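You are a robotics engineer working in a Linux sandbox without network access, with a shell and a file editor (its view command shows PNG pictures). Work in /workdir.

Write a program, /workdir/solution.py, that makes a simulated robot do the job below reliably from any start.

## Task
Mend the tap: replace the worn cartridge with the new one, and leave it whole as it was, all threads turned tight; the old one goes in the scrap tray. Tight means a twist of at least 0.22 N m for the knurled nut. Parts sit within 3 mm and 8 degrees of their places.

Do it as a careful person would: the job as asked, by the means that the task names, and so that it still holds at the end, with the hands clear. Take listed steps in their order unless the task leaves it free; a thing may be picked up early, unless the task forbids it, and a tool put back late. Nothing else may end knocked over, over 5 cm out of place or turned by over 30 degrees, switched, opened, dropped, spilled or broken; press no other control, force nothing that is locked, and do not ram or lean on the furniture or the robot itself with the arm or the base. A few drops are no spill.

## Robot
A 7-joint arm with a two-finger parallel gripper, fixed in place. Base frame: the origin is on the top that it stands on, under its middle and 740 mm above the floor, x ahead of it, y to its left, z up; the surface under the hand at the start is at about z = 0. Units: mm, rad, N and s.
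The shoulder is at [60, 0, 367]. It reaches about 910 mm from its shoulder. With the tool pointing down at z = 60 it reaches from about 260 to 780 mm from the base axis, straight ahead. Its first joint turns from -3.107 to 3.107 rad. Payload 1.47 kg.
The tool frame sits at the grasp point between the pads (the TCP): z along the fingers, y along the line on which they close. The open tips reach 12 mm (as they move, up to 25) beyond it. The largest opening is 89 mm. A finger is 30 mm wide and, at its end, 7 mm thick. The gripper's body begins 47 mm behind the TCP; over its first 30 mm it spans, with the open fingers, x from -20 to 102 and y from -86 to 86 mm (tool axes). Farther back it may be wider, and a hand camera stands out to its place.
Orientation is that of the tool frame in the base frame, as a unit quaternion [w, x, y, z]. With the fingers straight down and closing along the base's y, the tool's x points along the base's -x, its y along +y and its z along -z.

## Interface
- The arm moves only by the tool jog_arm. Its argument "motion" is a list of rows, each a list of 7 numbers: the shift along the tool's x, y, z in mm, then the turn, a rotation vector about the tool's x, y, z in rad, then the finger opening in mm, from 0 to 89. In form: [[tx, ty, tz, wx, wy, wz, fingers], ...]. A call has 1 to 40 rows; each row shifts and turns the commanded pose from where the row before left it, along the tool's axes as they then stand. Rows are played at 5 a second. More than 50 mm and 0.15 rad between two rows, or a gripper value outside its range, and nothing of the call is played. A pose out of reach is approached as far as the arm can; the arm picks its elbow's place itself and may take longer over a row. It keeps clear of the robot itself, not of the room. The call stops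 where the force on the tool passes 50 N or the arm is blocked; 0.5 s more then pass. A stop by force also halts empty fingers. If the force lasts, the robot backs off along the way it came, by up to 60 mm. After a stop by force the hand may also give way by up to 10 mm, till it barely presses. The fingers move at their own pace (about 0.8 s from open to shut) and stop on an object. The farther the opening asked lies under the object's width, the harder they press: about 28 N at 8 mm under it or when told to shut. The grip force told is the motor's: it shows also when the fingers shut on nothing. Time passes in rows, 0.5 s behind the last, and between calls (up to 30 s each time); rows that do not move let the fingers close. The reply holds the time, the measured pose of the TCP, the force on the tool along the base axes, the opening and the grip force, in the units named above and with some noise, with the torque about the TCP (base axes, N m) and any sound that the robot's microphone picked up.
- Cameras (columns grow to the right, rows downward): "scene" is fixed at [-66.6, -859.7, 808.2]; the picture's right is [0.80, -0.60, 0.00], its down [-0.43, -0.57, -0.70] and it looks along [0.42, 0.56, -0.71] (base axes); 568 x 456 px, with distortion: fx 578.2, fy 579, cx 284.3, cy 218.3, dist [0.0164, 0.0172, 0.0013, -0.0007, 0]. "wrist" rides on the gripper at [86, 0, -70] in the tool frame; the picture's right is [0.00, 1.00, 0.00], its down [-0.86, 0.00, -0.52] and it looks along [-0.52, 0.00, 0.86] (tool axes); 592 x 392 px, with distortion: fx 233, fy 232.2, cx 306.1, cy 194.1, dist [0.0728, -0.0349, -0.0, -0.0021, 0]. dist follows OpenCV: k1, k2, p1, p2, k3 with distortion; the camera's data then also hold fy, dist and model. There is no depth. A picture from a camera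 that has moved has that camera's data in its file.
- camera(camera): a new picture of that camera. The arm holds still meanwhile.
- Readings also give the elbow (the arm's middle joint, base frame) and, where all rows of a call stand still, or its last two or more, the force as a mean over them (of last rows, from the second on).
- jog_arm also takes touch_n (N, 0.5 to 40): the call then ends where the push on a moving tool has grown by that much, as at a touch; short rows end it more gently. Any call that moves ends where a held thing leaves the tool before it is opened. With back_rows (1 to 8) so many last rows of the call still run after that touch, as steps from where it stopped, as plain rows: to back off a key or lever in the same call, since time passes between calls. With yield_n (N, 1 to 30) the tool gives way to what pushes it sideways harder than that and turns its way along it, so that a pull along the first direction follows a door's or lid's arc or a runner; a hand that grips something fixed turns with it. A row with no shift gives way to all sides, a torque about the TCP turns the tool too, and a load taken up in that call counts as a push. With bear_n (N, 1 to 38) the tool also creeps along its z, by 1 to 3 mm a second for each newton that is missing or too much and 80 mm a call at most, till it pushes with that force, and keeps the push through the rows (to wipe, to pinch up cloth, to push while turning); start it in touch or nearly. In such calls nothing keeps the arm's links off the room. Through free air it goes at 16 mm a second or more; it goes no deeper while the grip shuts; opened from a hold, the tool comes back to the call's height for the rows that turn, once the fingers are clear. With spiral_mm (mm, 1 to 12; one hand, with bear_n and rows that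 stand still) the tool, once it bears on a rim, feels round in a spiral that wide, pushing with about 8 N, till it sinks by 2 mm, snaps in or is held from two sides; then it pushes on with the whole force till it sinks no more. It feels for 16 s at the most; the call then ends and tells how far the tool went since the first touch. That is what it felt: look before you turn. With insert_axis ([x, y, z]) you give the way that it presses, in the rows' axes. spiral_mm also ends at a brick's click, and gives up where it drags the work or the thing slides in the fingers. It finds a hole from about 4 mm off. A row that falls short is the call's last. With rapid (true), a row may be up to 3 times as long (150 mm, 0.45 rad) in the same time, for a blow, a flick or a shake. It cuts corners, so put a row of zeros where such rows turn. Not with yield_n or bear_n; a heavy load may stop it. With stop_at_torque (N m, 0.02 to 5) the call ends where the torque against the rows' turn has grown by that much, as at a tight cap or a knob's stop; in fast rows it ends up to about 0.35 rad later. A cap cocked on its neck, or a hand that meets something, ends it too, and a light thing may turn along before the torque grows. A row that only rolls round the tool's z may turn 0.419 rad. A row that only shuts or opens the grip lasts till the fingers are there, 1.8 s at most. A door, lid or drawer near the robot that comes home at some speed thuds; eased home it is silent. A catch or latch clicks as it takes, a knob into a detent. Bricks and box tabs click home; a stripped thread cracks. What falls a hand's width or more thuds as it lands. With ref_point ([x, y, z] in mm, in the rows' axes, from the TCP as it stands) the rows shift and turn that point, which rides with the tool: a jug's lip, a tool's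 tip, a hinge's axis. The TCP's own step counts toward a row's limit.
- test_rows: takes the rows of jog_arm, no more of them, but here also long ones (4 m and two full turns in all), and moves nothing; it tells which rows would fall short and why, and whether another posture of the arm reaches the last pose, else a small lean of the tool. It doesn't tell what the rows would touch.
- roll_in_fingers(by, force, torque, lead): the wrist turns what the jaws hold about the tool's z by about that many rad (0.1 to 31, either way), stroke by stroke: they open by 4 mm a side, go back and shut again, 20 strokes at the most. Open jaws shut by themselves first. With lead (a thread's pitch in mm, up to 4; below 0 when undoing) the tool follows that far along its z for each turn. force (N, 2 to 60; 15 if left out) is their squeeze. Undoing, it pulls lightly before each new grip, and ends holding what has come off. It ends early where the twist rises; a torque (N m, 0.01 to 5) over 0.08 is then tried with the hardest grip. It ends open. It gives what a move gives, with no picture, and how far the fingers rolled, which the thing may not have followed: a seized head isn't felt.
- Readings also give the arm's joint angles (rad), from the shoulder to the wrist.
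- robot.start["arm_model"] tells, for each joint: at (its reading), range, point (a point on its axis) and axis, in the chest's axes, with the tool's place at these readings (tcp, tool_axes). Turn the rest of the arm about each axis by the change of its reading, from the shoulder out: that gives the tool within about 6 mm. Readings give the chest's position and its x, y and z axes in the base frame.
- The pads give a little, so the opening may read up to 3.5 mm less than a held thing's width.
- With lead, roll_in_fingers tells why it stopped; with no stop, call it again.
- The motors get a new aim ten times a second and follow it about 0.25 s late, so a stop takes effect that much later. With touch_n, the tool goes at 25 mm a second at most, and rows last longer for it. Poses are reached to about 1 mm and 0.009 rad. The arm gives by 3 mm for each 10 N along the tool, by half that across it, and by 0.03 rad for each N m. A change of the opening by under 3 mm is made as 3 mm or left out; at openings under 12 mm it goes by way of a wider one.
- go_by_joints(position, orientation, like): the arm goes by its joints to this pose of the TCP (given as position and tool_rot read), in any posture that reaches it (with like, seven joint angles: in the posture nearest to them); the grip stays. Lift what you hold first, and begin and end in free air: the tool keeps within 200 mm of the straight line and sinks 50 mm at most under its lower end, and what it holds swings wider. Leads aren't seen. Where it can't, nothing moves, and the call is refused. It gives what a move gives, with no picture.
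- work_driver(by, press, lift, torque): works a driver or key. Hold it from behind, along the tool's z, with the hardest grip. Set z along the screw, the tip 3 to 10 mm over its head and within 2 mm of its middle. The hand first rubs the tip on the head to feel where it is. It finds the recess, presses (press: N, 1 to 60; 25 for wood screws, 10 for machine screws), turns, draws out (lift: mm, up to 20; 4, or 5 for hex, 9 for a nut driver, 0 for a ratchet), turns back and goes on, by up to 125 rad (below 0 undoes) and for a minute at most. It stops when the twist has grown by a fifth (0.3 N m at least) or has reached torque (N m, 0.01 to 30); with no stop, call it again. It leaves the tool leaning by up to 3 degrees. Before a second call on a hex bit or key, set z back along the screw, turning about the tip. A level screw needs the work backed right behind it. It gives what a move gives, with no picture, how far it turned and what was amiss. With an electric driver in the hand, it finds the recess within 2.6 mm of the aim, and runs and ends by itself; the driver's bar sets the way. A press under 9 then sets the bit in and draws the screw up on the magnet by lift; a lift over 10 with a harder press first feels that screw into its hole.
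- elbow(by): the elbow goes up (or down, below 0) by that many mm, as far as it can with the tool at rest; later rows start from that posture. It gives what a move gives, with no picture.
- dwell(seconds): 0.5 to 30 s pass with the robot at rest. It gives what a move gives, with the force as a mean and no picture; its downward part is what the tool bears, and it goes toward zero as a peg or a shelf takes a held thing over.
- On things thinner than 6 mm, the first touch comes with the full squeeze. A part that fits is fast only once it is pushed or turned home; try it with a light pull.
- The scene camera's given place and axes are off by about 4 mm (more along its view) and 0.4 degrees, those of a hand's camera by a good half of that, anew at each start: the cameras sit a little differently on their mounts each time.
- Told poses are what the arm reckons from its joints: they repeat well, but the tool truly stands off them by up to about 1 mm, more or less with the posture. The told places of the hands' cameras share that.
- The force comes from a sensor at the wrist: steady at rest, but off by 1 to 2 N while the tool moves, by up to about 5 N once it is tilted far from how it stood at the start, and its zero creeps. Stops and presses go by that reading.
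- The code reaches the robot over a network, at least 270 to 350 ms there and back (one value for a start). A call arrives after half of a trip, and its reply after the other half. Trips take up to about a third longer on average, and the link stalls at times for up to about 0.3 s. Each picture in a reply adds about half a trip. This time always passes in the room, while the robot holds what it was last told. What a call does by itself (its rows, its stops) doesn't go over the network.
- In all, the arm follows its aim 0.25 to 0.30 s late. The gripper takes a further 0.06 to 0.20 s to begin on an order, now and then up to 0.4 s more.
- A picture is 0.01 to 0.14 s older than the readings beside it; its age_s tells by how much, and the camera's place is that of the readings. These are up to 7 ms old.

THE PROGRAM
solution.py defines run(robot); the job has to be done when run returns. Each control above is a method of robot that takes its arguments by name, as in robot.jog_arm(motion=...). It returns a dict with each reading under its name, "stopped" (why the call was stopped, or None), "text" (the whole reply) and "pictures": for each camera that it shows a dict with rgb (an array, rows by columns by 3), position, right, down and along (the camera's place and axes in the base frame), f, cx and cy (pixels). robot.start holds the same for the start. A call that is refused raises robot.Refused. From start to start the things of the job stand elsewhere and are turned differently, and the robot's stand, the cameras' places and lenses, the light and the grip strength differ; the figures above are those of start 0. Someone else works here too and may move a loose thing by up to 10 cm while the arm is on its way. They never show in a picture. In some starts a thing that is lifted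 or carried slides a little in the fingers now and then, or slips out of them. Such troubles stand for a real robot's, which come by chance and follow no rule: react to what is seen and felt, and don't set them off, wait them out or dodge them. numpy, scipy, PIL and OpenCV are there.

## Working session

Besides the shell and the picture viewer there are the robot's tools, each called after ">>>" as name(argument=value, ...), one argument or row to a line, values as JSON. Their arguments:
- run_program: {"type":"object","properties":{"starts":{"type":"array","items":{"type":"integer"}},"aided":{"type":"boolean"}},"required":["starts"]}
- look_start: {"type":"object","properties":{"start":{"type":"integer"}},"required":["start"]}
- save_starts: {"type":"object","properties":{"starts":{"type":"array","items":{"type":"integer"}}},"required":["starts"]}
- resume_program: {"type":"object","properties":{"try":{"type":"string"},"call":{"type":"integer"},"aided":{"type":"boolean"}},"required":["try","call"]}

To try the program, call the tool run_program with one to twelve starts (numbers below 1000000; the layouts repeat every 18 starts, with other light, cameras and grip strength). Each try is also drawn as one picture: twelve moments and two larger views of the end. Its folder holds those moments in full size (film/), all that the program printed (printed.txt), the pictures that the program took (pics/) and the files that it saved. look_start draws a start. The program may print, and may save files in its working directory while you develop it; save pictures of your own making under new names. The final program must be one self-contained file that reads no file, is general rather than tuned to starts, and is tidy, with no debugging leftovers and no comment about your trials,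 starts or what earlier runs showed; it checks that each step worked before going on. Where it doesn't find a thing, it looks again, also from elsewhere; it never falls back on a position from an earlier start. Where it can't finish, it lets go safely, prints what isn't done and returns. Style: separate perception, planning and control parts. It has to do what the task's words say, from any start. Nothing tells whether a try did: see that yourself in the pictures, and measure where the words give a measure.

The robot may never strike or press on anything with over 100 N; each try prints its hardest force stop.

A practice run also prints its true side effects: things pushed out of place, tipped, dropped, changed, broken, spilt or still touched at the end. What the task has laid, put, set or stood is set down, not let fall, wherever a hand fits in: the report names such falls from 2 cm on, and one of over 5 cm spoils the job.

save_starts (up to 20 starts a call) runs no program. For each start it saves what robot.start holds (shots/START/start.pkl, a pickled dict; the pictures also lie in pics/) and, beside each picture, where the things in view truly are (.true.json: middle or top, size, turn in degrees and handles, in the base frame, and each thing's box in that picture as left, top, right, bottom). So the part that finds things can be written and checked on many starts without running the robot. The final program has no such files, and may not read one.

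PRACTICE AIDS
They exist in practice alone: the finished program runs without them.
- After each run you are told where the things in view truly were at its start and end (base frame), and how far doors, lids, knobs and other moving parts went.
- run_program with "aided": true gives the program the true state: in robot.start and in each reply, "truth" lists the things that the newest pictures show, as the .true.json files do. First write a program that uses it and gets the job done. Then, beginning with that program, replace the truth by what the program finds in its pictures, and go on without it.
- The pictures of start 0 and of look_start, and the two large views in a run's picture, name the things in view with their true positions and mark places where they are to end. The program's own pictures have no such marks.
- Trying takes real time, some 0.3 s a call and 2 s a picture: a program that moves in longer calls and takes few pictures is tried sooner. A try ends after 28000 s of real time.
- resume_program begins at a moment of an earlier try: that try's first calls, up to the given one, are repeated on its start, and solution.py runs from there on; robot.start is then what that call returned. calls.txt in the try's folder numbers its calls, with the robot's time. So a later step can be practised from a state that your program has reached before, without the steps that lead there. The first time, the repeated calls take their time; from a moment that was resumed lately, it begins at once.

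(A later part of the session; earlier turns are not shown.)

```bash
cd /workdir; cat src/c_fit.py
```

```text
# An outline is a line on a thing across which one colour channel falls off, going outward.
CHANNELS = {"grey": (1 / 3, 1 / 3, 1 / 3), "wood": (1.0, 0.0, 0.0), "steel": (0.0, 0.0, 1.0), "red": (1.0, -0.5, -0.5),
            "blue": (-0.5, -0.5, 1.0), "yellow": (0.5, 0.5, -1.0), "brown": (1.0, -1.0, 0.0)}
ANY = "any"     # in place of a channel: the colour changes in some way


@dataclass
class Outline:
    points: np.ndarray
    along: np.ndarray
    outward: np.ndarray
    channel: str
    either_way: bool = False    # the channel may also rise
    weight: float = 1.0

    def only(self, keep):
        return replace(self, points=self.points[keep], along=self.along[keep], outward=self.outward[keep])

    def seen(self, view, pose):
        """Its pixels in a view, and their outward normals."""
        pixels, along, outward = (view.project(pose.at(self.points + shift))
                                  for shift in (0, 0.5 * self.along, 0.5 * self.outward))
        normals = (along - pixels)[:, ::-1] * [1, -1]
        normals /= np.linalg.norm(normals, axis=1, keepdims=True) + 1e-9
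        return pixels, normals * np.sign(np.sum(normals * (outward - pixels), 1))[:, None]


def circle(centre, radius, channel, count=48, inward=False, **more):
    angles = np.linspace(0, 2 * np.pi, count, endpoint=False)
    radial = np.column_stack([np.cos(angles), np.sin(angles), np.zeros(count)])
    return Outline(centre + radius * radial, np.cross(UP, radial), -radial if inward else radial, channel, **more)


def segment(start, end, outward, channel, count, **more):
    start, end = np.array(start, float), np.array(end, float)
    along = (end - start) / np.linalg.norm(end - start)
    return Outline(np.linspace(start, end, count), np.tile(along, (count, 1)), np.tile(outward, (count, 1)),
                   channel, **more)


def dot_outlines(height):
    return [circle([0, -DOT_OFFSET, height], 3.0, "red", 16, weight=1.5),
            circle([0, DOT_OFFSET, height], 3.0, "blue", 16, weight=1.5)]


def tap_outlines(eye):
    """The handle's dots, and those top edges of the board that stand out clearly from eye."""
    outlines = dot_outlines(HANDLE.home + DOT_HEIGHT)
    for axis in (0, 1):
        for sign in (-1, 1):
            outward, along = sign * np.eye(3)[axis], np.eye(3)[1 - axis]
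            middle = outward * BOARD_HALF[axis] + UP * BOARD_TOP
            span = along * (BOARD_HALF[1 - axis] - 8)
            slant = (eye - middle) @ outward / (eye[2] - BOARD_TOP)
            if not -0.01 < slant < 0.3:
                edge = segment(middle - span, middle + span, outward, "wood", 20 if axis else 40)
                outlines.append(edge.only(np.abs(edge.points[:, 1]) > 45))
    return outlines


def facing(ring, eye, low, high):
    """The arc of a circle that faces eye by between low and high, as a cosine."""
    share = ring.points[:, :2] @ eye[:2] / np.hypot(*ring.points[0, :2]) / np.hypot(*eye[:2])
    return ring.only((low <= share) & (share <= high))


def cartridge_outlines(part, eye):
    """The visible edges of the body and the collar."""
    colour = "blue" if part is NEW else "brown"
    across = np.cross(UP, eye) / np.hypot(*eye[:2])
    if np.hypot(*eye[:2]) < 0.2 * eye[2]:
        outlines = [circle([0, 0, 32], 16.5, colour)]
    else:
        outlines = [segment(side * 16.5 + 4 * UP, side * 16.5 + 28 * UP, side, colour, 8) for side in (across, -across)]
        outlines += [facing(circle([0, 0, 0.2], 16.5, colour), eye, 0.3, 1),
                     facing(circle([0, 0, 44.9], 11.7, "grey", either_way=True), eye, -0.85, -0.1)]
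    if part is NEW:
        outlines.append(facing(circle([0, 0, 31.8], 12.3, colour, inward=True), eye, 0.3, 1))
    return outlines


def part_outlines(part, eye):
    """What can be seen of a part from eye, which is given in the part's own frame."""
    if part is HANDLE:
        lever = [segment([45, y, 24], [70, y, 26], [0, np.sign(y), 0], "grey", 8, either_way=True, weight=0.5)
                 for y in (-8.5, 8.5)]
        return dot_outlines(DOT_HEIGHT) + [circle([0, 0, 28], 17.0, "grey", 32, either_way=True, weight=0.5)] + lever
    if part is DOME:
        return [circle([0, 0, 28], 12.85, "steel", inward=True), circle([0, 0, 28], 18.7, "grey", either_way=True),
                facing(circle([0, 0, 19.8], 26.8, "grey", either_way=True), eye, 0.4, 1)]
    if part is NUT:
        return [circle([0, 0, 16], 12.3, "yellow", inward=True), circle([0, 0, 15.6], 23.8, "yellow")]
    return cartridge_outlines(part, eye)


@cache
def section(part):
    """The solid of a part's round body, as a raster over radius and height in half millimetres."""
    raster = np.zeros((64, 144), np.uint8)
    cv2.fillPoly(raster, [np.round(2 * np.array(part.profile)[:, ::-1] + [2, 0]).astype(np.int32)], 1)
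    return cv2.erode(raster, np.ones((3, 3), np.uint8)) > 0


def handle_details(eye):
    """The three edges of the lever that face eye, and the dots or the socket."""
    faces = np.sign(np.cross(LEVER[1] - LEVER[0], eye - LEVER[0])[[0, 2, 1]] * [0, 1, -1])
    sides = faces * LEVER_HALF * [[0, 1, 1], [0, 1, -1], [0, -1, 1]]
    pieces = [segment(*(LEVER + side), side, ANY, 16) for side in sides]
    if eye[2] > DOT_HEIGHT + 0.25 * np.hypot(*eye[:2]):
        pieces += dot_outlines(DOT_HEIGHT)
    if eye[2] < -0.25 * np.hypot(*eye[:2]):
        corners = np.array([[1, 1, 0], [-1, 1, 0], [-1, -1, 0], [1, -1, 0], [1, 1, 0]]) * SOCKET_HALF
        pieces += [segment(start, end, start + end, ANY, 5) for start, end in zip(corners, corners[1:])]
    return pieces


def body_outline(part, eye):
    """The creases and the silhouette of a part that can be seen from eye, however it lies."""
    pieces = []
    for (r0, z0), (r1, z1) in zip(part.profile, part.profile[1:] + part.profile[:1]):
        if r0:
            pieces.append(circle([0, 0, z0], r0, ANY, int(1.6 * r0)))
        if z1 > z0 and r0:
            cosine = (r0 + (z0 - eye[2]) * (r0 - r1) / (z1 - z0)) / (np.hypot(*eye[:2]) + 1e-6)
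            for side in (-1, 1) * bool(abs(cosine) < 1):
                radial = turn_z(np.arctan2(eye[1], eye[0]) + side * np.arccos(cosine))[:, 0]
                ends = r0 * radial + z0 * UP, r1 * radial + z1 * UP
                pieces.append(segment(*ends, radial, ANY, int((z1 - z0) / 3) + 1))
    if part is HANDLE:
        pieces += handle_details(eye)
    outline = Outline(*(np.concatenate([getattr(piece, field) for piece in pieces])
                        for field in ("points", "along", "outward")), ANY)
    sight = (eye - outline.points) / np.linalg.norm(eye - outline.points, axis=1, keepdims=True)
    rays = outline.points[:, None] + np.arange(1, 56, 1.3)[:, None] * sight[:, None]
    radius, height = np.hypot(rays[..., 0], rays[..., 1]), rays[..., 2]
    hidden = section(part)[np.clip(2 * radius + 0.5, 0, 63).astype(int), np.clip(2 * height + 2.5, 0, 143).astype(int)]
    return outline.only(~hidden.any(1))


class Edges:
    """Where the picture has the edges that belong to the outlines of a thing near a pose."""

    def __init__(self, view, pose, outlines, reach):
        steps = np.arange(-reach - 1.5, reach + 1.6, 0.5)
        found = []
        for outline in outlines:
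            pixels, normals = outline.seen(view, pose)
            profile = view.sample(view.rgb, pixels[:, None] + steps[:, None] * normals[:, None])
            fall = (profile[:, :-4] + profile[:, 1:-3] - profile[:, 3:-1] - profile[:, 4:]) / 2
            fall = np.abs(fall).mean(-1) if outline.channel is ANY else fall @ CHANNELS[outline.channel]
            fall = np.abs(fall) if outline.either_way else fall
            offsets = steps[2:-2]
            peak = 1 + np.argmax((fall * (1 - 0.4 * (offsets / (reach + 0.5)) ** 2))[:, 1:-1], 1)
            before, top, after = (fall[np.arange(len(peak)), peak + k] for k in (-1, 0, 1))
            offset = offsets[peak] + 0.25 * np.clip((after - before) / (2 * top - before - after + 1e-6), -1, 1)
            clear = (top > 3.5) & (top >= before) & (top >= after) & view.shows(pose.at(outline.points), reach + 3)
            found.append((outline.points, pixels + offset[:, None] * normals, normals,
                          clear * np.clip(top / 15, 0, 1) * outline.weight))
        self.view = view
        self.points, self.pixels, self.normals, self.weights = map(np.concatenate, zip(*found))

    def misses(self, pose, camera=None):
        return np.sum((self.view.project(pose.at(self.points), camera) - self.pixels) * self.normals, 1)

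    def support(self, pose):
        """The share of the outlines that the picture bears out."""
        return np.mean((self.weights > 0) & (np.abs(self.misses(pose)) < 1.0))


def solve(misses, spread):
    """The change that makes the misses (in pixels) least; spread tells what change to expect."""
    spread = np.asarray(spread, float)

    def terms(scaled):
        miss = misses(scaled * spread) / 0.4
        return np.append(np.sign(miss) * np.sqrt(np.log1p(miss ** 2)), scaled)
    return least_squares(terms, np.zeros(len(spread)), method="lm", max_nfev=30 * len(spread)).x * spread


def calibrate(views, tap, mount):
    """Fits the tap's place and the camera's place on the hand to views of the whole tap."""
    for reach in (6, 4, 2, 2):
        edges = [Edges(view, tap, tap_outlines(tap.local(view.camera.p)), reach) for view in views]

        def changed(change):
            return tap @ Pose.of(*change[:2], 0, change[2]), mount.nudged(change[3:])

        def misses(change):
            pose, camera = changed(change)
            return np.concatenate([e.weights * e.misses(pose, e.view.hand @ camera) for e in edges]) / (reach / 2)
        tap, mount = changed(solve(misses, [10, 10, 0.05, 3, 3, 5, 0.006, 0.006, 0.006]))
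        for view in views:
            view.camera = view.hand @ mount
    return tap, mount, np.median([e.support(tap) for e in edges])


def find_dots(views, centre, reach, height):
    """Best place for the handle's pair of dots at a height: their middle and yaw, and a score."""
    grid = level_grid(centre, reach, 1.0, height)
    marks = []
    for view in views:
        log = view.sample(view.log, view.project(grid))
        spots = cv2.GaussianBlur(log, (0, 0), 1.3) - cv2.GaussianBlur(log, (0, 0), 5.0)
        marks.append([spots[..., 0] - spots[..., 1:].max(-1), spots[..., 2] - spots[..., :2].max(-1)])
    red, blue = np.mean(marks, 0)
    best = (None, -np.inf)
    for yaw in np.radians(np.arange(0, 360, 10)):
        dx, dy, _ = turn_z(yaw) @ [0, DOT_OFFSET, 0]
        score = np.minimum(*(cv2.warpAffine(image, np.array([[1, 0, sign * dy], [0, 1, sign * dx]]), image.shape[::-1])
                             for image, sign in ((red, 1), (blue, -1))))
        index = np.unravel_index(score.argmax(), score.shape)
        if score[index] > best[1]:
            best = (Pose.of(*grid[index], yaw), score[index])
    return best


# How far a part may be from where it is thought to be: shifts and turns in the hand's axes.
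STANDING = (4, 4, 0, 0, 0, 0.1)
ON_AXIS = (0, 0, 4, 0, 0, 0.1)
ASKEW = (3, 3, 6, 0.1, 0.1, 0.2)
SUNK = (0.3, 1, 4, 0, 0, 0.03)
SWUNG = (0.3, 1, 4, 0, 0.05, 0.03)
KNOCKED = (2, 1, 4, 0, 0.05, 0.03)


def fit_part(view, part, pose, spread, reaches=(5, 2.5, 1.5)):
    """Draws a part's pose onto its edges in a view; returns the pose and how well it is borne out."""
    spread = np.array(spread, float) * [1, 1, 1, 1, 1, part is HANDLE]
    for reach in reaches:
        edges = Edges(view, pose, part_outlines(part, pose.local(view.camera.p)), reach)
        frame = Pose(pose.at(UP * part.height), view.hand.R)
        within = frame.inverse() @ pose
        change = solve(lambda c: edges.weights * edges.misses(frame.nudged(c) @ within) / max(reach / 2, 1), spread)
        pose = frame.nudged(change) @ within
    return pose, edges.support(pose)


def find_slide(view, part, pose):
    """The pose of a held part that may have slid or swung between the pads, and its support.

    One view tells depth badly, so a slide across the fingers is believed only on much better support.
    """
    outlines = part_outlines(part, pose.local(view.camera.p))

    def likeliest(across):
        guesses = [pose.shifted(view.hand.R @ [x, 0, z]) for x in across for z in np.arange(-18, 22, 3)]
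        return sorted(guesses, key=lambda guess: -Edges(view, guess, outlines, 3).weights.sum())
    best = fit_part(view, part, pose, SUNK)
    for guesses, spread, gain in ((likeliest([0])[:2], SUNK, 0.1), ([pose], SWUNG, 0.12),
                                  (likeliest(np.arange(-18, 19, 3))[:4], KNOCKED, 0.2)):
        for guess in guesses:
            fit = fit_part(view, part, guess, spread, reaches=(5, 2.5, 1.5, 1.5))
            if fit[1] > best[1] + gain:
                best = fit
    return best


def find_on_tap(view, part, tap):
    """The likeliest pose of a part that sits about upright on the tap, and its support."""
    return max((fit_part(view, part, tap.shifted(UP * height), ASKEW, reaches=(8, 5, 2.5, 1.5))
                for height in (part.rest, part.entry, part.entry + 12)), key=lambda fit: fit[1])


def ring_contrast(image, step, inside, outside):
    """For each cell of a level grid, the mean over one ring round it less that over another."""
    radius = np.linalg.norm(level_grid((0, 0), max(inside + outside), step, 0), axis=-1)
    plus, minus = ((low <= radius) & (radius <= high) for low, high in (inside, outside))
    return fftconvolve(image, plus / plus.sum() - minus / minus.sum(), "same")


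def peaks(grid, score, allowed, size):
    """The allowed points of a grid where the score is the highest in a window, the best first."""
    chosen = allowed & (score == ndimage.maximum_filter(score, size))
    return grid[chosen][np.argsort(-score[chosen])]


def round_marks(view, part, centre, reach, ground):
    """A few places where the view shows the colours of a round part that stands on the ground."""
    if part is NUT:
        image, height, inside, outside = view.yellow, 16, (14, 21), (32, 40)
    elif part is DOME:
        image, height, inside, outside = view.log[..., 2], 28, (14, 17.5), (0, 10)
    else:
        image, height, inside, outside = view.blue if part is NEW else view.wood, 18, (0, 16), (38, 46)
    grid = level_grid(centre, reach + 40, 1.5, ground + height)
    score = ring_contrast(view.sample(image, view.project(grid)), 1.5, inside, outside)
    near = view.shows(grid, 8) & (np.linalg.norm(grid[..., :2] - centre[:2], axis=-1) < reach)
    return [Pose.of(*point[:2], ground) for point in peaks(grid, score, near & (score > 0.15), 21)[:6]]


def find_part(view, part, centre, reach, ground):
    """A part that stands on the ground within reach of centre: its pose and support, or None and 0."""
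    if part is HANDLE:
        dots, score = find_dots([view], centre, reach, ground + DOT_HEIGHT)
        guesses = [dots.shifted(-UP * DOT_HEIGHT)] if score > 0.12 else []
    else:
        guesses = round_marks(view, part, centre, reach, ground)
    fits = [fit_part(view, part, guess, STANDING) for guess in guesses]
    return max(fits, key=lambda fit: fit[1], default=(None, 0.0))


def colour_of(view, part):
    """The pixels that may belong to a part."""
    return view.yellow if part is NUT else view.blue if part is NEW else view.wood if part is WORN else view.steel


def find_strays(view, part, centre, reach, in_sight):
    """Points of the table, the likeliest first, where a view shows a patch of a part's colour and size.

    in_sight tells for points whether nothing that is known stands between them and the camera.
    """
    grid = level_grid(centre, reach, 4.0, 14.0)
    patches = view.sample(colour_of(view, part), view.project(grid)) * view.shows(grid)
    patches[patches > 0] *= in_sight(grid[patches > 0], view)
    score = ring_contrast(patches, 4.0, (0, part.radius), (48, 60))
    return peaks(grid * [1, 1, 0], score, score > 0.2, 13)


@cache
def skin_points(part):
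    """Points on the part that have its colour."""
    corners = np.array(part.profile[:3] if part is NEW else part.profile, float)
    middles = (corners[1:] + corners[:-1]) / 2
    rings = [circle([0, 0, height], 0.92 * radius, ANY, 10).points for radius, height in middles]
    return np.concatenate(rings + [np.linspace(*LEVER, 25)] * (part is HANDLE))


def likeness(views, part, pose, shifts=np.zeros((1, 3)), wide=False):
    """How well the views agree with a part at a pose, for each of some shifts of it."""
    total = 0.0
    for view in views:
        pixels, normals = body_outline(part, pose.local(view.camera.p)).seen(view, pose)
        layers = np.round(np.arctan2(normals[:, 1], normals[:, 0]) * 8 / np.pi).astype(int) % 8
        middle = pose.at(UP * WAIST)
        moves = view.project(middle + shifts) - view.project(middle)
        ridges = view.wide_ridges if wide else view.ridges
        total += mean_at([ridges[layer] for layer in layers], pixels, moves)
        skin = view.project(pose.at(skin_points(part)))
        total += 0.3 * mean_at([colour_of(view, part)] * len(skin), skin, moves)
    return total / len(views)


def mean_at(images, pixels, moves):
    """The mean over the pixels, each in its own image, for each of some moves of all of them."""
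    moves = np.clip(moves.round(), -80, 80).astype(int)
    low, size = moves.min(0), np.ptp(moves, axis=0) + 1
    total = np.zeros(size[::-1], np.float32)
    for image, (column, row) in zip(images, pixels.round().astype(int) + low):
        patch = image[max(row, 0):max(row + size[1], 0), max(column, 0):max(column + size[0], 0)]
        total[max(-row, 0):max(-row, 0) + patch.shape[0], max(-column, 0):max(-column, 0) + patch.shape[1]] += patch
    return total[moves[:, 1] - low[1], moves[:, 0] - low[0]] / len(pixels)


def fit_body(views, part, pose):
    """Draws a part's pose onto its edges in several views."""
    for reach in (5, 3, 2):
        edges = [Edges(view, pose, [body_outline(part, pose.local(view.camera.p))], reach) for view in views]
        frame = pose @ Pose.of(0, 0, WAIST)

        def changed(change):
            return frame.nudged(change) @ Pose.of(0, 0, -WAIST)
        pose = changed(solve(lambda c: np.concatenate([e.weights * e.misses(changed(c)) for e in edges]) / reach,
                             (3, 3, 3, 0.1, 0.1, 0.1 * (part is HANDLE))))
    return pose


def part_points(part):
    """Points on the corners of a part."""
    points = [circle([0, 0, height], radius, "grey", 8).points for radius, height in part.profile if radius]
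    return np.concatenate(points + [np.linspace(*LEVER, 4) + side * LEVER_HALF for side in (-1, 1)] * (part is HANDLE))


def underside(part, pose):
    return pose.at(part_points(part))[:, 2].min()


def attitudes(part, perched):
    """Turns with which a part may rest: the whole handle in four ways, a round part leaning any way.

    A part that is perched on the tap is about upright, and a cartridge does not stand on its stem.
    """
    if part is HANDLE:
        rests = Rotation.from_euler("YXZ", [[0, 0, 0], [177, 0, 0], [0, 90, -9], [0, -90, 9]], degrees=True).as_matrix()
        counts = [48] * 4
    else:
        tilts = np.radians([0, 25, 50, 72, 90, 108, 130] + [155, 180] * (part not in CARTRIDGES))
        rests, counts = map(turn_y, tilts), np.maximum(np.round(32 * np.sin(tilts)), 1).astype(int)
    return [turn_z(2 * np.pi * step / count) @ rest for rest, count in zip(rests, counts) for step in range(count)
            if rest[2, 2] > 0.6 or not perched]


def resting_guesses(views, part, point):
    """The likeliest poses of a part that stands, lies or leans near a point and a little over it."""
    flat = level_grid((0, 0), 30, 2.0, 0).reshape(-1, 3)
    shifts = np.concatenate([flat + UP * lift for lift in (0, 4, 8, 13, 18, 23)])
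    guesses = {}
    for turn in attitudes(part, perched=point[2] > 60):
        pose = Pose(point, turn) @ Pose.of(0, 0, -WAIST)
        pose = pose.shifted(UP * (point[2] - underside(part, pose)))
        scores = likeness(views, part, pose, shifts, wide=True)
        guesses[pose.shifted(shifts[scores.argmax()])] = scores.max() - 0.03 * abs(np.sin(2 * pose.tilt))
    return sorted(guesses, key=guesses.get)[-10:]


def lever_guesses(views, hubs):
    """The likeliest poses of the handle for some poses of its hub, which looks much the same either way up."""
    hubs = hubs + [hub @ Pose.of(0, 0, HUB.profile[-1][1], 0, np.pi) for hub in hubs]
    guesses = [hub @ Pose.of(0, 0, 0, yaw) for hub in hubs for yaw in np.radians(np.arange(0, 360, 6))]
    guesses = [guess for guess in guesses if underside(HANDLE, guess) > -10]
    return sorted(guesses, key=lambda guess: likeness(views, HANDLE, guess, wide=True)[0])[-10:]


def halo(pixels):
    """A ring of pixels a little outside the hull of some."""
    hull = cv2.convexHull(pixels.astype(np.float32))[:, 0]
    ring = np.linspace(hull, np.roll(hull, -1, 0), 6, endpoint=False).reshape(-1, 2)
    outward = ring - hull.mean(0)
    return ring + 6 * outward / (np.linalg.norm(outward, axis=1, keepdims=True) + 1e-6)


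def clearness(views, part, pose):
    """How much better the views bear out a part's edges and colour at a pose than a little beside it."""
    beside = [pose.shifted(shift) for shift in circle(np.zeros(3), 7.0, ANY, 6).points]
    found = []
    for view in views:
        outline = body_outline(part, pose.local(view.camera.p))
        support, *chance = (Edges(view, guess, [outline], 2).support(guess) for guess in [pose] + beside)
        areas = view.project(pose.at(skin_points(part))), halo(view.project(pose.at(part_points(part))))
        colours = [view.sample(colour_of(view, part), pixels[None]).mean() for pixels in areas]
        found.append([support - np.mean(chance), *colours])
    gain, inside, outside = np.mean(found, 0)
    return gain * min(inside / 0.5, 1) + 0.3 * (inside - outside)


def best_fits(views, part, guesses):
    """The guesses drawn onto the part's edges, the best first."""
    fits = [fit_body(views, part, guess) for guess in guesses]
    return sorted(fits, key=lambda fit: -likeness(views, part, fit)[0] - clearness(views, part, fit))


def find_body(views, part, point):
    """The pose of a part near a point, however it lies, and its clearness."""
    found = []
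    for _ in range(2):
        guesses = resting_guesses(views, part, point)
        if part is HANDLE:
            guesses += lever_guesses(views, best_fits(views, HUB, resting_guesses(views, HUB, point))[:2])
        found = best_fits(views, part, guesses + found)[:1]
        aside = (found[0].at(UP * WAIST) - point) * [1, 1, 0]
        if np.linalg.norm(aside) < 15:
            break
        point = point + aside
    return found[0], clearness(views, part, found[0])


def find_lug(views, pose):
    """The new cartridge's pose with x along its lug, a white block on the blue body, and a score."""
    yaws = np.radians(np.arange(0, 360, 2))
    radial = np.column_stack([np.cos(yaws), np.sin(yaws), 0 * yaws])
    total, weights = 0.0, 0.3
    for view in views:
        points = pose.p + radial[:, None] * np.array([17.5, 18.5, 19.0, 19.0])[:, None] + np.outer([28, 28, 26, 23], UP)
        light = view.sample(view.rgb[..., 0], view.project(points)).mean(1)
        middle, sides = ndimage.uniform_filter1d(light, 5, mode="wrap"), ndimage.uniform_filter1d(light, 3, mode="wrap")
        contrast = np.log((middle + 15) / (np.maximum(np.roll(sides, 9), np.roll(sides, -9)) + 15))
        sight = view.camera.p - points[:, 0]
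        distance = np.linalg.norm(sight, axis=1)
        weight = (np.sum(sight * radial, 1) / distance > -0.15) * view.shows(points[:, 0]) * (200 / distance) ** 2
        total, weights = total + weight * contrast, weights + weight
    score = total / weights
    return Pose.of(*pose.p, yaws[score.argmax()]), score.max()
```

```bash
cd /workdir; sed -n 1,300p src/d_plan.py
```

```text
# ======================================================================================
# Planning
# ======================================================================================

SHOULDER = np.array([60.0, 0.0, 367.0])
WRIST_HEIGHT, WRIST_OFFSET, ARM_LENGTH = 247.0, 76.0, 632.0
NEAREST_REACH = 200.0
EASY_REACH = (290.0, 630.0)             # between these distances from its axis the arm moves freely
CAMERA_AT = np.array([86.0, 0.0, 70.0])     # in the hand's frame
YAWS = np.radians(np.arange(0, 360, 15))
PITCHES = (-1.05, 0.52)                 # between these the hand and its camera clear the table
SLANTS = np.array([0.52, 0.3, 0.0, -0.3, -0.55, -0.8, -1.0])    # the pitches that are tried
CARRY_HEIGHT = 42.0                     # of a carried part over the table
PLAY = 15.0                             # by how much the fingers stand wider than a fallen part
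PUSHES = np.arange(0, 71, 10)           # how far a part that is boxed in may be pushed
DETOUR = 35.0                           # the cost of a hold that leaves a fallen part no more upright
TRESPASS = 25.0                         # the hand goes no deeper into room that was not seen empty
MARGIN = 30.0                           # a hand that is farther from everything counts as clear


@dataclass(frozen=True)
class Block:
    """A box with rounded edges that stands for a known thing."""
    pose: Pose
    half: tuple
    rounding: float = 0.0

    @staticmethod
    def rod(start, end, radius):
        along = end - start
        turn = Rotation.align_vectors([along], [UP])[0].as_matrix()
        return Block(Pose((start + end) / 2, turn), (0, 0, np.linalg.norm(along) / 2), radius)

    def distance(self, points):
        beyond = np.abs(self.pose.local(points)) - self.half
        return np.linalg.norm(np.maximum(beyond, 0), axis=-1) + np.minimum(beyond.max(-1), 0) - self.rounding


def fixture_blocks(tap):
    """The board, the tap's body and the spout."""
    spout = (tap @ Pose.of(0, 0, 0, SPOUT_YAW)).at(SPOUT_LINE)
    return [Block(tap, (BOARD_HALF[0], BOARD_HALF[1] + 12, BOARD_TOP + 4)),
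            Block.rod(tap.p, tap.at([0, 0, 75]), 27.0),
            *(Block.rod(start, end, 12.0) for start, end in zip(spout, spout[1:]))]


def part_blocks(part, pose):
    if part in CARTRIDGES:
        return [Block.rod(pose.at([0, 0, 12]), pose.at([0, 0, 30]), 17.0), Block.rod(pose.p, pose.at([0, 0, 60]), 7.0)]
    rounding = part.height / 2
    blocks = [Block(pose @ Pose.of(0, 0, rounding), (part.radius - rounding,) * 2 + (0,), rounding)]
    if part is HANDLE:
        blocks.append(Block.rod(*pose.at(LEVER - [5, 0, 1]), 9.0))
    return blocks


def tray_blocks(tray):
    """The four walls."""
    x, y = TRAY_HALF - 2
    return [Block(tray @ Pose.of(*middle, 0), (*half, TRAY_RIM)) for sign in (-1, 1)
            for middle, half in (((sign * x, 0), (2, y)), ((0, sign * y), (x, 2)))]


@cache
def hand_points(opening, steep=False):
    """Points all over the hand, in its own frame; the wrist counts too if the hand leans steeply."""
    side, tip = opening / 2, np.interp(opening, [33, 70, 89], [25.5, 19, 13])
    boxes = [((-38, 38), (-53, 53), (60, 130)), ((-22, 22), (-53, 53), (47, 60)),
             ((-57, -38), (-25, 25), (85, 125)), ((75, 105), (-45, 45), (60, 105)),
             ((38, 75), (-25, 25), (85, 105)), ((-42, 42), (-42, 42), (130, 260))]
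    boxes += [((-80, 80), (-105, 105), (210, 310))] * steep
    for sign in (-1, 1):
        boxes += [((-12, 12), (sign * side, sign * (side + 9)), (-tip, 15)),
                  ((-15, 15), (sign * side, sign * (side + 28)), (15, 45)),
                  ((-18, 18), (sign * side, sign * (side + 44)), (45, 72))]
    ticks = ([np.linspace(low, high, int(abs(high - low) / 20) + 2) for low, high in box] for box in boxes)
    return np.concatenate([np.stack(np.meshgrid(*axes), -1).reshape(-1, 3) for axes in ticks])


class Space:
    """The room over the table; a cell is empty once a camera has seen the table through it."""
    STEP = 12.0
    OVERHANG = 10       # layers in which a thing may stand out over empty cells

    def __init__(self):
        axes = np.arange(-600, 960, self.STEP), np.arange(-900, 900, self.STEP), np.arange(1, 25) * self.STEP
        self.cells = np.stack(np.meshgrid(*axes, indexing="ij"), -1).astype(np.float32)
        self.empty = np.zeros(self.cells.shape[:3], bool)
        self._distances = None

    def carve(self, view, tap):
        """Takes in a view; the board and the tray are low, so they count like the table."""
        low = (view.table | view.red).astype(np.uint8)
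        board = tap.at([[x * BOARD_HALF[0], y * BOARD_HALF[1], BOARD_TOP]
                        for x in np.linspace(-1, 1, 5) for y in np.linspace(-1, 1, 9)])
        pixels = view.project(board[view.shows(board)])
        if len(pixels) > 2:
            cv2.fillConvexPoly(low, cv2.convexHull(pixels.round().astype(np.int32)), 1)
        low = np.pad(low, 1)
        index = np.nonzero(~self.empty)
        cells = self.cells[index]
        column, row = np.clip(view.project(cells).round() + 1, 0, np.array(low.shape[::-1]) - 1).astype(int).T
        sight = view.camera.p - cells
        self.empty[index] = (low[row, column] > 0) & (sight[:, 2] > 0.5 * np.hypot(sight[:, 0], sight[:, 1]))
        self._distances = None

    def explain(self, blocks, margin=22.0):
        """Leaves the cells round known things to their blocks."""
        index = np.nonzero(~self.empty)
        self.empty[index] = np.min([block.distance(self.cells[index]) for block in blocks], 0) < margin
        self._distances = None

    def distance(self, points):
        """How far the points are from all that may be there; below 0, how deep they are in it."""
        if self._distances is None:
            layers = np.arange(self.empty.shape[2] + 5)
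            heights = np.where(self.empty.any(-1), self.empty.argmax(-1), self.empty.shape[2])
            taken = layers < ndimage.grey_closing(heights, 3)[..., None]
            taken[..., :self.OVERHANG] |= ~self.empty[..., :self.OVERHANG]
            taken = ndimage.binary_opening(taken, np.ones((2, 2, 1)))
            outside, inside = map(ndimage.distance_transform_edt, (~taken, taken))
            self._distances = (outside - (inside - 1).clip(0) - 0.7) * self.STEP
        index = (points - self.cells[0, 0, 0]) / self.STEP
        return ndimage.map_coordinates(self._distances, np.moveaxis(index, -1, 0), order=1, mode="nearest")


def heading(point):
    return np.arctan2(point[..., 1] - SHOULDER[1], point[..., 0] - SHOULDER[0])


def radius_of(point):
    return np.linalg.norm((point - SHOULDER)[..., :2], axis=-1)


def polar(direction, radius, height):
    x, y = SHOULDER[0] + radius * np.cos(direction), SHOULDER[1] + radius * np.sin(direction)
    return np.stack([x, y, np.full_like(x, height)], -1)


def wrist_roll(hand):
    """About where the last joint stands for a hand pose."""
    return wrap(heading(hand.p) - hand.yaw)


def overreach(hand):
    """By how much a hand pose is too far for the arm."""
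    wrist = hand.at(UP * WRIST_HEIGHT) - SHOULDER
    along = wrist @ hand.R[:, 2]
    return np.hypot(np.linalg.norm(wrist - along * hand.R[:, 2]) - WRIST_OFFSET, along) - ARM_LENGTH


def strain(points):
    """By how much points are nearer to the arm's axis, or farther from it, than suits the arm."""
    return np.maximum(2 * (EASY_REACH[0] - radius_of(points)), radius_of(points) - EASY_REACH[1]).clip(0)


def in_reach(hand):
    return overreach(hand) < 0 and radius_of(hand.at(UP * WRIST_HEIGHT)) > NEAREST_REACH


def drawn_in(hand, nearest=0.0):
    """The pose, shifted toward or from the arm's axis until the arm reaches it."""
    outward = polar(heading(hand.p), 1, 0) - polar(0, 0, 0)
    hand = hand.shifted(outward * max(nearest - radius_of(hand.p), 0))
    while overreach(hand) > 0 and radius_of(hand.p) > 300:
        hand = hand.shifted(-outward * (overreach(hand) + 0.5))
    return hand


def at_height(hand, height):
    return hand.shifted(UP * (height - hand.p[2]))


def backed(hand, by):
    return hand @ Pose.of(0, 0, by)


def way_in(hand):
    return [backed(hand, by) for by in (0, 25, 50, 75, 100)]


def is_steep(hand):
    return bool(abs(hand.pitch) > 0.58)


def level(hand):
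    return Pose.of(*hand.p, hand.yaw)


def leeway(hands, points, things):
    """How near the points, riding with the hand poses, come to any of the things."""
    points = np.array([hand.at(points) for hand in hands])
    return min(thing.distance(points).min() for thing in things)


def line(start, goal, step):
    """Poses on the straight way; a sideways skew of the start wears off on it."""
    angles = np.array([start.yaw, np.arcsin(start.R[2, 1]), start.pitch])
    shift, turn = goal.p - start.p, wrap([goal.yaw, 0, goal.pitch] - angles)
    count = int(np.ceil(max(np.linalg.norm(shift) / step, np.abs(turn).sum() / 0.125, 1)))
    return [Pose(start.p + share * shift, Rotation.from_euler("ZXY", angles + share * turn).as_matrix())
            for share in np.arange(1, count + 1) / count]


def joined(start, corners, goal):
    """Poses on straight ways through some corners."""
    poses = [start]
    for pose in corners:
        if np.linalg.norm(pose.p - poses[-1].p) > 3 or abs(wrap(pose.yaw - poses[-1].yaw)) > 0.02:
            poses += line(poses[-1], pose, 36.0)
    return poses[1:] + line(poses[-1], goal, 36.0)


def sweep(start, roll, goal, height, step=35.0):
    """Upright poses on a level arc round the arm's axis; the hand turns the way that its last joint allows."""
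    swing = wrap(heading(goal.p) - heading(start.p))
    near, far = radius_of(start.p), radius_of(goal.p)
    turn = swing + roll - wrap(roll + wrist_roll(goal) - wrist_roll(start))
    count = int(np.ceil(max(np.hypot(far - near, swing * max(near, far)) / step, abs(turn) / 0.125, 1)))
    return [drawn_in(Pose.of(*polar(heading(start.p) + share * swing, near + share * (far - near), height),
                             start.yaw + share * turn))
            for share in np.arange(count + 1) / count]


def grasp_pose(part, place, yaw, pitch=0.0):
    """The hand on a part that stands at place; it leans about the middle of its pads."""
    return backed(Pose.of(*place.at(UP * (part.hold - 18)), yaw, pitch), 18)


def lengthwise(held):
    """Whether a part is held by its two ends."""
    return abs(held.R[1, 2]) > 0.7


def span(part, held):
    """The width of a fallen part between the pads."""
    return part.height if lengthwise(held) else 2 * part.radius


def lean_of(held):
    """The pitch of a part in the hand."""
    return np.pi / 2 if lengthwise(held) else np.arctan2(held.R[0, 2], held.R[2, 2])


def rest_for(part, held):
    """The most nearly upright pitch for a held part to rest with, the hand's pitch for it, and what that lacks."""
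    rests = np.pi * np.array([0.5] if lengthwise(held) else [0, 0.5, -0.5, 1])
    pitches = wrap(rests - lean_of(held))
    possible = np.clip(pitches, *PITCHES)
    lacks = np.abs(pitches - possible)
    index = np.argmax(lacks < np.where(rests == 0, part.steady, 0.15))
    return rests[index], possible[index], lacks[index]


def righting_cost(part, place, held):
    """How badly a hold on a part that lies at place serves to stand it up."""
    if part is WORN:
        return 0.0
    rest, pitch, lack = rest_for(part, held)
    no_better = abs(rest) > max(place.tilt - 0.3, 0)
    on_lever = (turn_y(pitch) @ held.R)[2, 0] < -0.3
    return DETOUR * no_better + (200 * on_lever if part is HANDLE else 120 * lack)


def holds(part, place):
    """Ways to put the pads on a part as it lies: their height on it, the hand's yaw, and its pitches."""
    height, axis = min(WAIST, part.height / 2 + 3), np.arctan2(*place.R[1::-1, 2])
    if part is HANDLE and abs(place.R[2, 1]) > 0.7:     # on its side: one finger passes the lever by the hub's foot
        return [(0.0, axis, SLANTS[SLANTS <= 0]), (0.0, axis + np.pi, SLANTS[SLANTS >= 0])]
    if part is HANDLE:
        return [(height, place.yaw + turn, SLANTS) for turn in (0, np.pi)]
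    if np.sin(place.tilt) < LEANING:
        return [(height, yaw, SLANTS) for yaw in YAWS]
    endwise = [(part.height / 2, axis + turn, SLANTS) for turn in (-np.pi / 2, np.pi / 2) if abs(place.R[2, 2]) < 0.3]
    return endwise + [(height, axis + turn, SLANTS) for turn in (0, np.pi)]


class Planner:
    """Knows where things are, and chooses hand poses and ways that keep clear of them."""
    LEANS = (0.0, 0.12, -0.12, 0.22, -0.22, 0.35, -0.35)
    TRAVEL_HEIGHTS = (150.0, 175.0, 200.0, 240.0, 290.0, 345.0)

    def __init__(self):
        self.space = Space()
        self.tap = self.tray = None
        self.places = {}        # of the parts that are not in the hand
        self.lost = None        # the part that is being looked for; it may be perched on the tap
        self.strangers = []     # blocks for unknown things that were felt
        self.hindered = []      # hand poses that something was in the way of

    def home(self, part):
        return self.tap.shifted(UP * part.home)

    def note(self, part, place, before=None):
        """Notes where a loose part was seen. The dome shows no turn, so it keeps the one that it had before."""
        if part is DOME and before is not None and place.tilt < LEANING:
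            place = Pose.of(*place.p, before.yaw)
        self.places[part], self.lost = place, None
```

```bash
cd /workdir; sed -n 300,570p src/d_plan.py
```

```text
        self.places[part], self.lost = place, None
        self.space.explain(part_blocks(part, place))

    def off_axis(self, pose):
        return np.hypot(*(pose.p - self.tap.p)[:2])

    def on_tap(self, place):
        return self.off_axis(place) < 15 and place.p[2] > 60

    def seated(self, part, place):
        """Whether a part sits on the tap so that it can be taken from straight above."""
        return self.on_tap(place) and (part not in CARTRIDGES or place.tilt < JAMMED)

    def in_tray(self, points, margin=0.0):
        return self.tray is not None and np.all(np.abs(self.tray.local(points)[..., :2]) < TRAY_HALF - margin)

    def tray_holds(self, place, margin=0.0):
        """Whether all of the worn cartridge is over the tray."""
        return self.in_tray(place.at(part_points(WORN)), margin)

    def ground(self, point):
        """The height that a loose part stands at."""
        if np.all(np.abs(self.tap.local(point)[:2]) < BOARD_HALF):
            return BOARD_TOP
        return TRAY_FLOOR if self.in_tray(point) else 0.0

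    def blocks(self, without=None):
        blocks = fixture_blocks(self.tap) + self.strangers + (tray_blocks(self.tray) if self.tray else [])
        if self.lost:
            blocks.append(Block.rod(self.tap.p, self.tap.at(UP * (self.lost.entry + self.lost.height - 15)), 25.0))
        return blocks + [block for part, place in self.places.items() if part is not without
                         for block in part_blocks(part, place)]

    def room(self, points, without=None):
        """How far points are from all that is known or may be there."""
        return np.min([thing.distance(points) for thing in self.blocks(without) + [self.space]], 0)

    def in_sight(self, points, view):
        """Whether only empty room lies between a wrist camera and each of some points near the table."""
        fingers = Block(view.hand @ Pose.of(0, 0, 30), (20, 95, 55))
        rays = points[:, None] + np.linspace(-0.06, 0.9, 25)[:, None] * (view.camera.p - points)[:, None]
        return np.all(np.minimum(self.room(rays), fingers.distance(rays)) > 3, 1)

    def crowding(self, hands, points, blocks):
        """A cost that is 0 where the points, riding with the hand poses, are clear of everything."""
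        points = np.array([hand.at(points) for hand in hands])
        unseen = self.space.distance(points)
        known = np.min([block.distance(points) for block in blocks], 0) if blocks else np.full(unseen.shape, MARGIN)
        near = np.clip(1 - np.array([unseen, known]) / MARGIN, 0, 1) ** 2
        return (near.sum(0) + 10 * np.clip(8 - known, 0, 10) + 3 * np.clip(-8 - unseen, 0, 30)).sum(1).max()

    def cost(self, hand, points, blocks):
        """How bad it is to bring the hand to a pose along its own axis."""
        if not in_reach(hand) or leeway(way_in(hand), points, [self.space]) < -TRESPASS:
            return np.inf
        tried = sum((abs(np.sin(hand.yaw - other.yaw)) < 0.4) + 2 * (np.trace(hand.R.T @ other.R) > 2.8)
                    for other in self.hindered if np.hypot(*(hand.p - other.p)[:2]) < 20)
        return self.crowding(way_in(hand), points, blocks) + roll_cost(hand) + 50 * tried

    def cramped(self, part):
        """Whether the hand has no room to take a standing part from above."""
        points, blocks = hand_points(part.opening), self.blocks(without=part)
        return not any(leeway(way_in(hand), points, blocks) > 0 for hand in self.grasps(part)[:5])

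    def tap_pose(self, part, yaws):
        """The hand on a part that sits on the tap, with the best of the yaws from the lever."""
        hands = [grasp_pose(part, self.home(part), self.tap.yaw + yaw) for yaw in yaws]
        return min(hands, key=lambda hand: self.cost(hand, hand_points(part.opening), []))

    def grasps(self, part):
        """Hand poses for a loose part, the best first."""
        place, points, blocks = self.places[part], hand_points(part.opening), self.blocks(without=part)
        yaws = place.yaw + (np.array([0, np.pi]) if part is HANDLE else YAWS)

        def cost(hand):
            fitting = at_height(self.tap @ place.inverse() @ hand, part.home + part.hold)
            keyed = part in (HANDLE, DOME, NEW)
            return (self.cost(hand, points, blocks) + 60 * abs(hand.pitch)
                    + keyed * min(self.cost(fitting, points, []), 20))
        hands = [grasp_pose(part, place, yaw, lean) for yaw in yaws for lean in self.LEANS]
        return ranked({hand: cost(hand) for hand in hands})

    def awkward_costs(self, part, place, limit=np.inf):
        """Hand poses for a part that has fallen or is cramped, with their costs; good ones let it be stood up."""
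        blocks, costs = self.blocks(without=part), {}
        for height, yaw, pitches in holds(part, place):
            pad = place.at(UP * height)
            for pitch in pitches:
                hand = backed(Pose.of(*pad[:2], max(pad[2], self.ground(pad) + 15), yaw, pitch), 18)
                held = hand.inverse() @ place
                righting, inward = righting_cost(part, place, held), 1 - np.cos(yaw - heading(hand.p))
                if righting < limit:
                    costs[hand] = (self.cost(hand, hand_points(span(part, held) + PLAY, is_steep(hand)), blocks)
                                   + righting + 5 * abs(pitch) + 10 * lengthwise(held) + 40 * is_steep(hand) * inward)
        return costs

    def awkward_grasps(self, part):
        return ranked(self.awkward_costs(part, self.places[part]))

    def boxed_in(self, part):
        """Whether even the best hold on a loose part leaves no room for the hand behind its fingertips."""
        place, things = self.places[part], self.blocks(without=part) + [self.space]
        for hand in self.awkward_grasps(part)[:1]:
            points = hand_points(span(part, hand.inverse() @ place) + PLAY, is_steep(hand))
            return not self.on_tap(place) and leeway(way_in(hand), points[points[:, 2] > 15], things) < 0
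        return True

    def push_gains(self, part, way):
        """How much room a part gains beside and over it, for each of the lengths that it may be pushed along a way."""
        track = self.places[part].at(UP * WAIST) + np.outer(PUSHES, way)
        low, high = self.room(np.array([track, track + 80 * UP]), without=part).clip(0, 80)
        return np.where(np.minimum.accumulate(low) > 8, low + high - low[0] - high[0], 0)

    def pushes(self, part):
        """Poses of the shut hand behind a part, each with a shift that pushes it into more room; the best first."""
        place, blocks = self.places[part], self.blocks(without=part)
        middle, shifts, costs = place.at(UP * WAIST), {}, {}

        def free(hand):
            return in_reach(hand) and leeway([hand], hand_points(0, is_steep(hand)), blocks + [self.space]) > -2
        for way in circle(np.zeros(3), 1.0, ANY, 12).points:
            gains = self.push_gains(part, way)
            tip = middle - way * (20 + np.max((middle - place.at(part_points(part))) @ way))
            for yaw, pitch in product(YAWS, [0.65, *SLANTS]) if gains.max() > 10 else ():
                hand = backed(Pose.of(*tip[:2], self.ground(middle) + 6 + 12 * abs(np.sin(pitch)), yaw, pitch), 25)
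                ends = (hand.shifted(way * (8 + length)) for length in PUSHES)
                reached = gains[:len(list(takewhile(free, ends)))]
                if reached.max(initial=0) > 10 and all(map(free, way_in(hand))):
                    shifts[hand] = way * (8 + PUSHES[reached.argmax()])
                    costs[hand] = self.cost(hand, hand_points(0, is_steep(hand)), blocks) / 30 - reached.max()
        return {hand: shifts[hand] for hand in ranked(costs)}

    def way_clear(self, part, hand, width):
        """The level shift that brings a part, and the hand on it, into the most room."""
        points = np.concatenate([hand_points(width + PLAY), hand.local(self.places[part].at(part_points(part)))])
        blocks = self.blocks(without=part)
        return min((turn_z(yaw) @ [length, 0, 0] for yaw in YAWS for length in (30, 45)), key=lambda shift: sum(
            self.crowding([hand.shifted(share * shift)], points, blocks) for share in (0.3, 1.0)))

    def free_spots(self, start, steep):
        """Points of free table, with a cost that is low near the tap and near start, and where there is much room."""
        spots = level_grid(SHOULDER, 720, 20.0, 12.0).reshape(-1, 3)
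        spots = spots[self.room(spots) > 50]
        x, y, _ = self.tap.local(spots).T
        beyond_spout = np.abs(wrap(np.arctan2(y, x) - SPOUT_YAW)) < 0.8
        directions, radii = heading(spots), radius_of(spots)
        shares = np.linspace(0, 1, 15)[:, None]
        ways = polar(directions + shares * wrap(heading(start.p) - directions),
                     radii + shares * (radius_of(start.p) - radii), 130)
        wrists = polar(directions, radii - 215, 135) if steep else spots
        costs = (0.5 * (np.hypot(x, y) + np.abs(y)) + 0.6 * np.hypot(*(spots - start.p).T[:2]) + 120 * beyond_spout
                 + 5 * (70 - self.space.distance(ways).min(0)).clip(0) + 3 * np.maximum(strain(spots), strain(wrists))
                 + 6 * (90 - self.room(spots)).clip(0) + 1000 * (self.room(spots) < 60)
                 + 8 * steep * (130 - self.room(wrists)).clip(0))
        return [(spots[index], costs[index] / 50) for index in np.argsort(costs)]

    def parkings(self, part, held, start):
        """Hand poses that set a held part on free table, as upright as can be, the best first."""
        rest, pitch, _ = rest_for(part, held)
        steep = bool(pitch < -0.6)
        points = hand_points(max(part.opening, span(part, held) + 22 * steep), steep)
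        points, blocks = np.concatenate([points, held.at(part_points(part))]), self.blocks()
        again = rest != 0 and part is not WORN      # it will still lie, and needs room to be stood up from there
        costs = {}
        for spot, cost in self.free_spots(start, steep)[::5 if again else 1][:80 if steep else 25]:
            for turn in wrap(heading(spot) + np.array([-0.15, 0, 0.15]) - start.yaw if steep else YAWS[::2]):
                hand = setting(part, held, spot, 0.0, start.yaw + turn, pitch)
                costs[hand] = self.cost(hand, points, blocks) + cost + 0.6 * abs(turn)
        if again:
            costs = {hand: costs[hand] + min([80, *self.awkward_costs(part, hand @ held, DETOUR).values()])
                     for hand in ranked(costs)[:150]}
        return ranked(costs)

    def scrappings(self, held, start):
        """Hand poses that set the held cartridge in the tray, standing or lying, the best first."""
        lean = lean_of(held)
        square = np.round(lean / (np.pi / 2)) * np.pi / 2 - lean
        points, blocks = hand_points(span(WORN, held) + PLAY), self.blocks()
        costs = {}
        for x, y in product((-1, 0, 1), repeat=2):
            spot = self.tray.at([*(TRAY_HALF - 32) * [x, y], 0])
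            for yaw, more in product(self.tray.yaw + YAWS[::2], self.LEANS + (0.5, -0.5)):
                hand = setting(WORN, held, spot, TRAY_FLOOR, yaw, np.clip(square + more, *PITCHES))
                if self.tray_holds(hand @ held, 12):
                    costs[hand] = (self.cost(hand, points, blocks) + 40 * abs(hand.pitch - square)
                                   + 3 * (abs(x) + abs(y)) + abs(wrap(yaw - start.yaw)))
        return ranked(costs)

    def route(self, start, roll, goal, points):
        """The lowest clear way: straight up, across, and down to the goal."""
        blocks = self.blocks() if self.tap else []
        ways = []
        for height in self.TRAVEL_HEIGHTS[0 if self.tap else -1:]:
            height = max(height, goal.p[2], min(start.p[2], 180))
            across = sweep(start, roll, goal, height)
            ways.append((self.crowding(across[2:-2] or across, points, blocks) + height / 25, across))
        across = min(ways, key=lambda way: way[0])[1]
        up = [drawn_in(pose) for pose in line(start, at_height(level(start), across[0].p[2]), 25.0)]
        down = [drawn_in(pose) for pose in line(at_height(level(goal), across[0].p[2]), goal, 25.0)]
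        return up + across[1:] + down

    def lowest(self, hand, opening, margin, floor, load=np.zeros((0, 3))):
        """The lowest height from which up a hand pose, and what it carries, keeps a margin from everything."""
        heights = np.arange(floor, self.TRAVEL_HEIGHTS[-1], 6.0)
        points = at_height(hand, 0).at(np.concatenate([hand_points(opening, is_steep(hand)), load]))
        blocked = np.any(self.room(points + heights[:, None, None] * UP) < margin, 1)
        return heights[blocked].max(initial=floor - 6.0) + 6.0

    def carriages(self, start, roll, goal, part, held):
        """Low ways for a held part, which cross the board's edge by the shortest line; the best first."""
        load = held.at(part_points(part))
        floor = CARRY_HEIGHT - min((load @ pose.R[2]).min() for pose in (start, level(start), goal))
        leaving, coming = (self.off_axis(pose @ held) < 15 for pose in (start, goal))
        ways = []
        for side in (1, -1) if leaving != coming else (0,):
            aside = self.tap.R[:, 0] * side * (BOARD_HALF[0] + part.radius + 20)
            first = drawn_in(level(start).shifted(aside), NEAREST_REACH + 15) if leaving else level(start)
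            last = drawn_in(level(goal).shifted(aside), NEAREST_REACH + 15) if coming else level(goal)
            across = sweep(first, wrap(roll + wrap(wrist_roll(first) - wrist_roll(start))), last, floor, 18.0)
            poses = [start] + line(start, first, 30.0)[:-1] + across + line(last, goal, 30.0)
            heights = [self.lowest(pose, span(part, held), 15.0, floor, load) for pose in poses]
            heights = ndimage.maximum_filter1d(heights, 3)
            heights[-1] = max(heights[-1], goal.p[2])
            heights = np.minimum(np.maximum.accumulate(heights), np.maximum.accumulate(heights[::-1])[::-1])
            poses = [drawn_in(at_height(pose, height)) for pose, height in zip(poses, heights)]
            track = np.array([pose.p for pose in poses])
            lengths = np.linalg.norm(np.diff(track, axis=0), axis=1)
            ways.append((lengths @ (heights - floor + 20 + strain(track) / 2)[1:], joined(start, poses, goal)))
        return [poses for _, poses in sorted(ways, key=lambda way: way[0])]

    def viewpoints(self, point, roll):
        """Low hand poses that show a point freely from three sides, beginning near the last joint's roll."""
        rolls = np.linspace(1, -1, 9) * np.copysign(2.3, roll)
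        hands = [drawn_in(Pose.of(*point[:2], 150, heading(point) - roll) @ Pose.of(15, 0, 0), 240.0) for roll in rolls]
        heights = np.array([self.lowest(hand, 89, 25.0, point[2] + 110) for hand in hands])
        hands = [drawn_in(at_height(hand, height)) for hand, height in zip(hands, heights)]
        sights = np.array([np.linspace(point + UP * WAIST, hand.at(CAMERA_AT), 30)[5:] for hand in hands])
        room = np.min([block.distance(sights) for block in self.blocks()], (0, 2))
        faults = np.clip(20 - room, 0, 25) / 10 + heights / 80

        def worth(trio):
            return np.sqrt(np.diff(trio)).sum() - faults[list(trio)].sum()
        return [hands[index] for index in max(combinations(range(len(hands)), 3), key=worth)]

    def lookout(self, point, height, roll=0.0):
        """A hand pose from which the camera shows a point and what is round it."""
        return drawn_in(Pose.of(*point[:2], height, heading(point) - roll), nearest=260.0)


def roll_cost(hand):
    roll = abs(wrist_roll(hand))
    return 0.2 * roll + 60 * max(roll - 2.4, 0) ** 2


def setting(part, held, spot, ground, yaw, pitch):
    """The hand pose with this yaw and pitch in which a held part touches the ground at a spot."""
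    hand = Pose.of(0, 0, 0, yaw, pitch)
    place = hand @ held
    return hand.shifted([*(spot - place.at(UP * WAIST))[:2], ground - underside(part, place)])


def ranked(costs):
    """The hand poses of finite cost, the best first."""
    return sorted((hand for hand in costs if np.isfinite(costs[hand])), key=costs.get)
```

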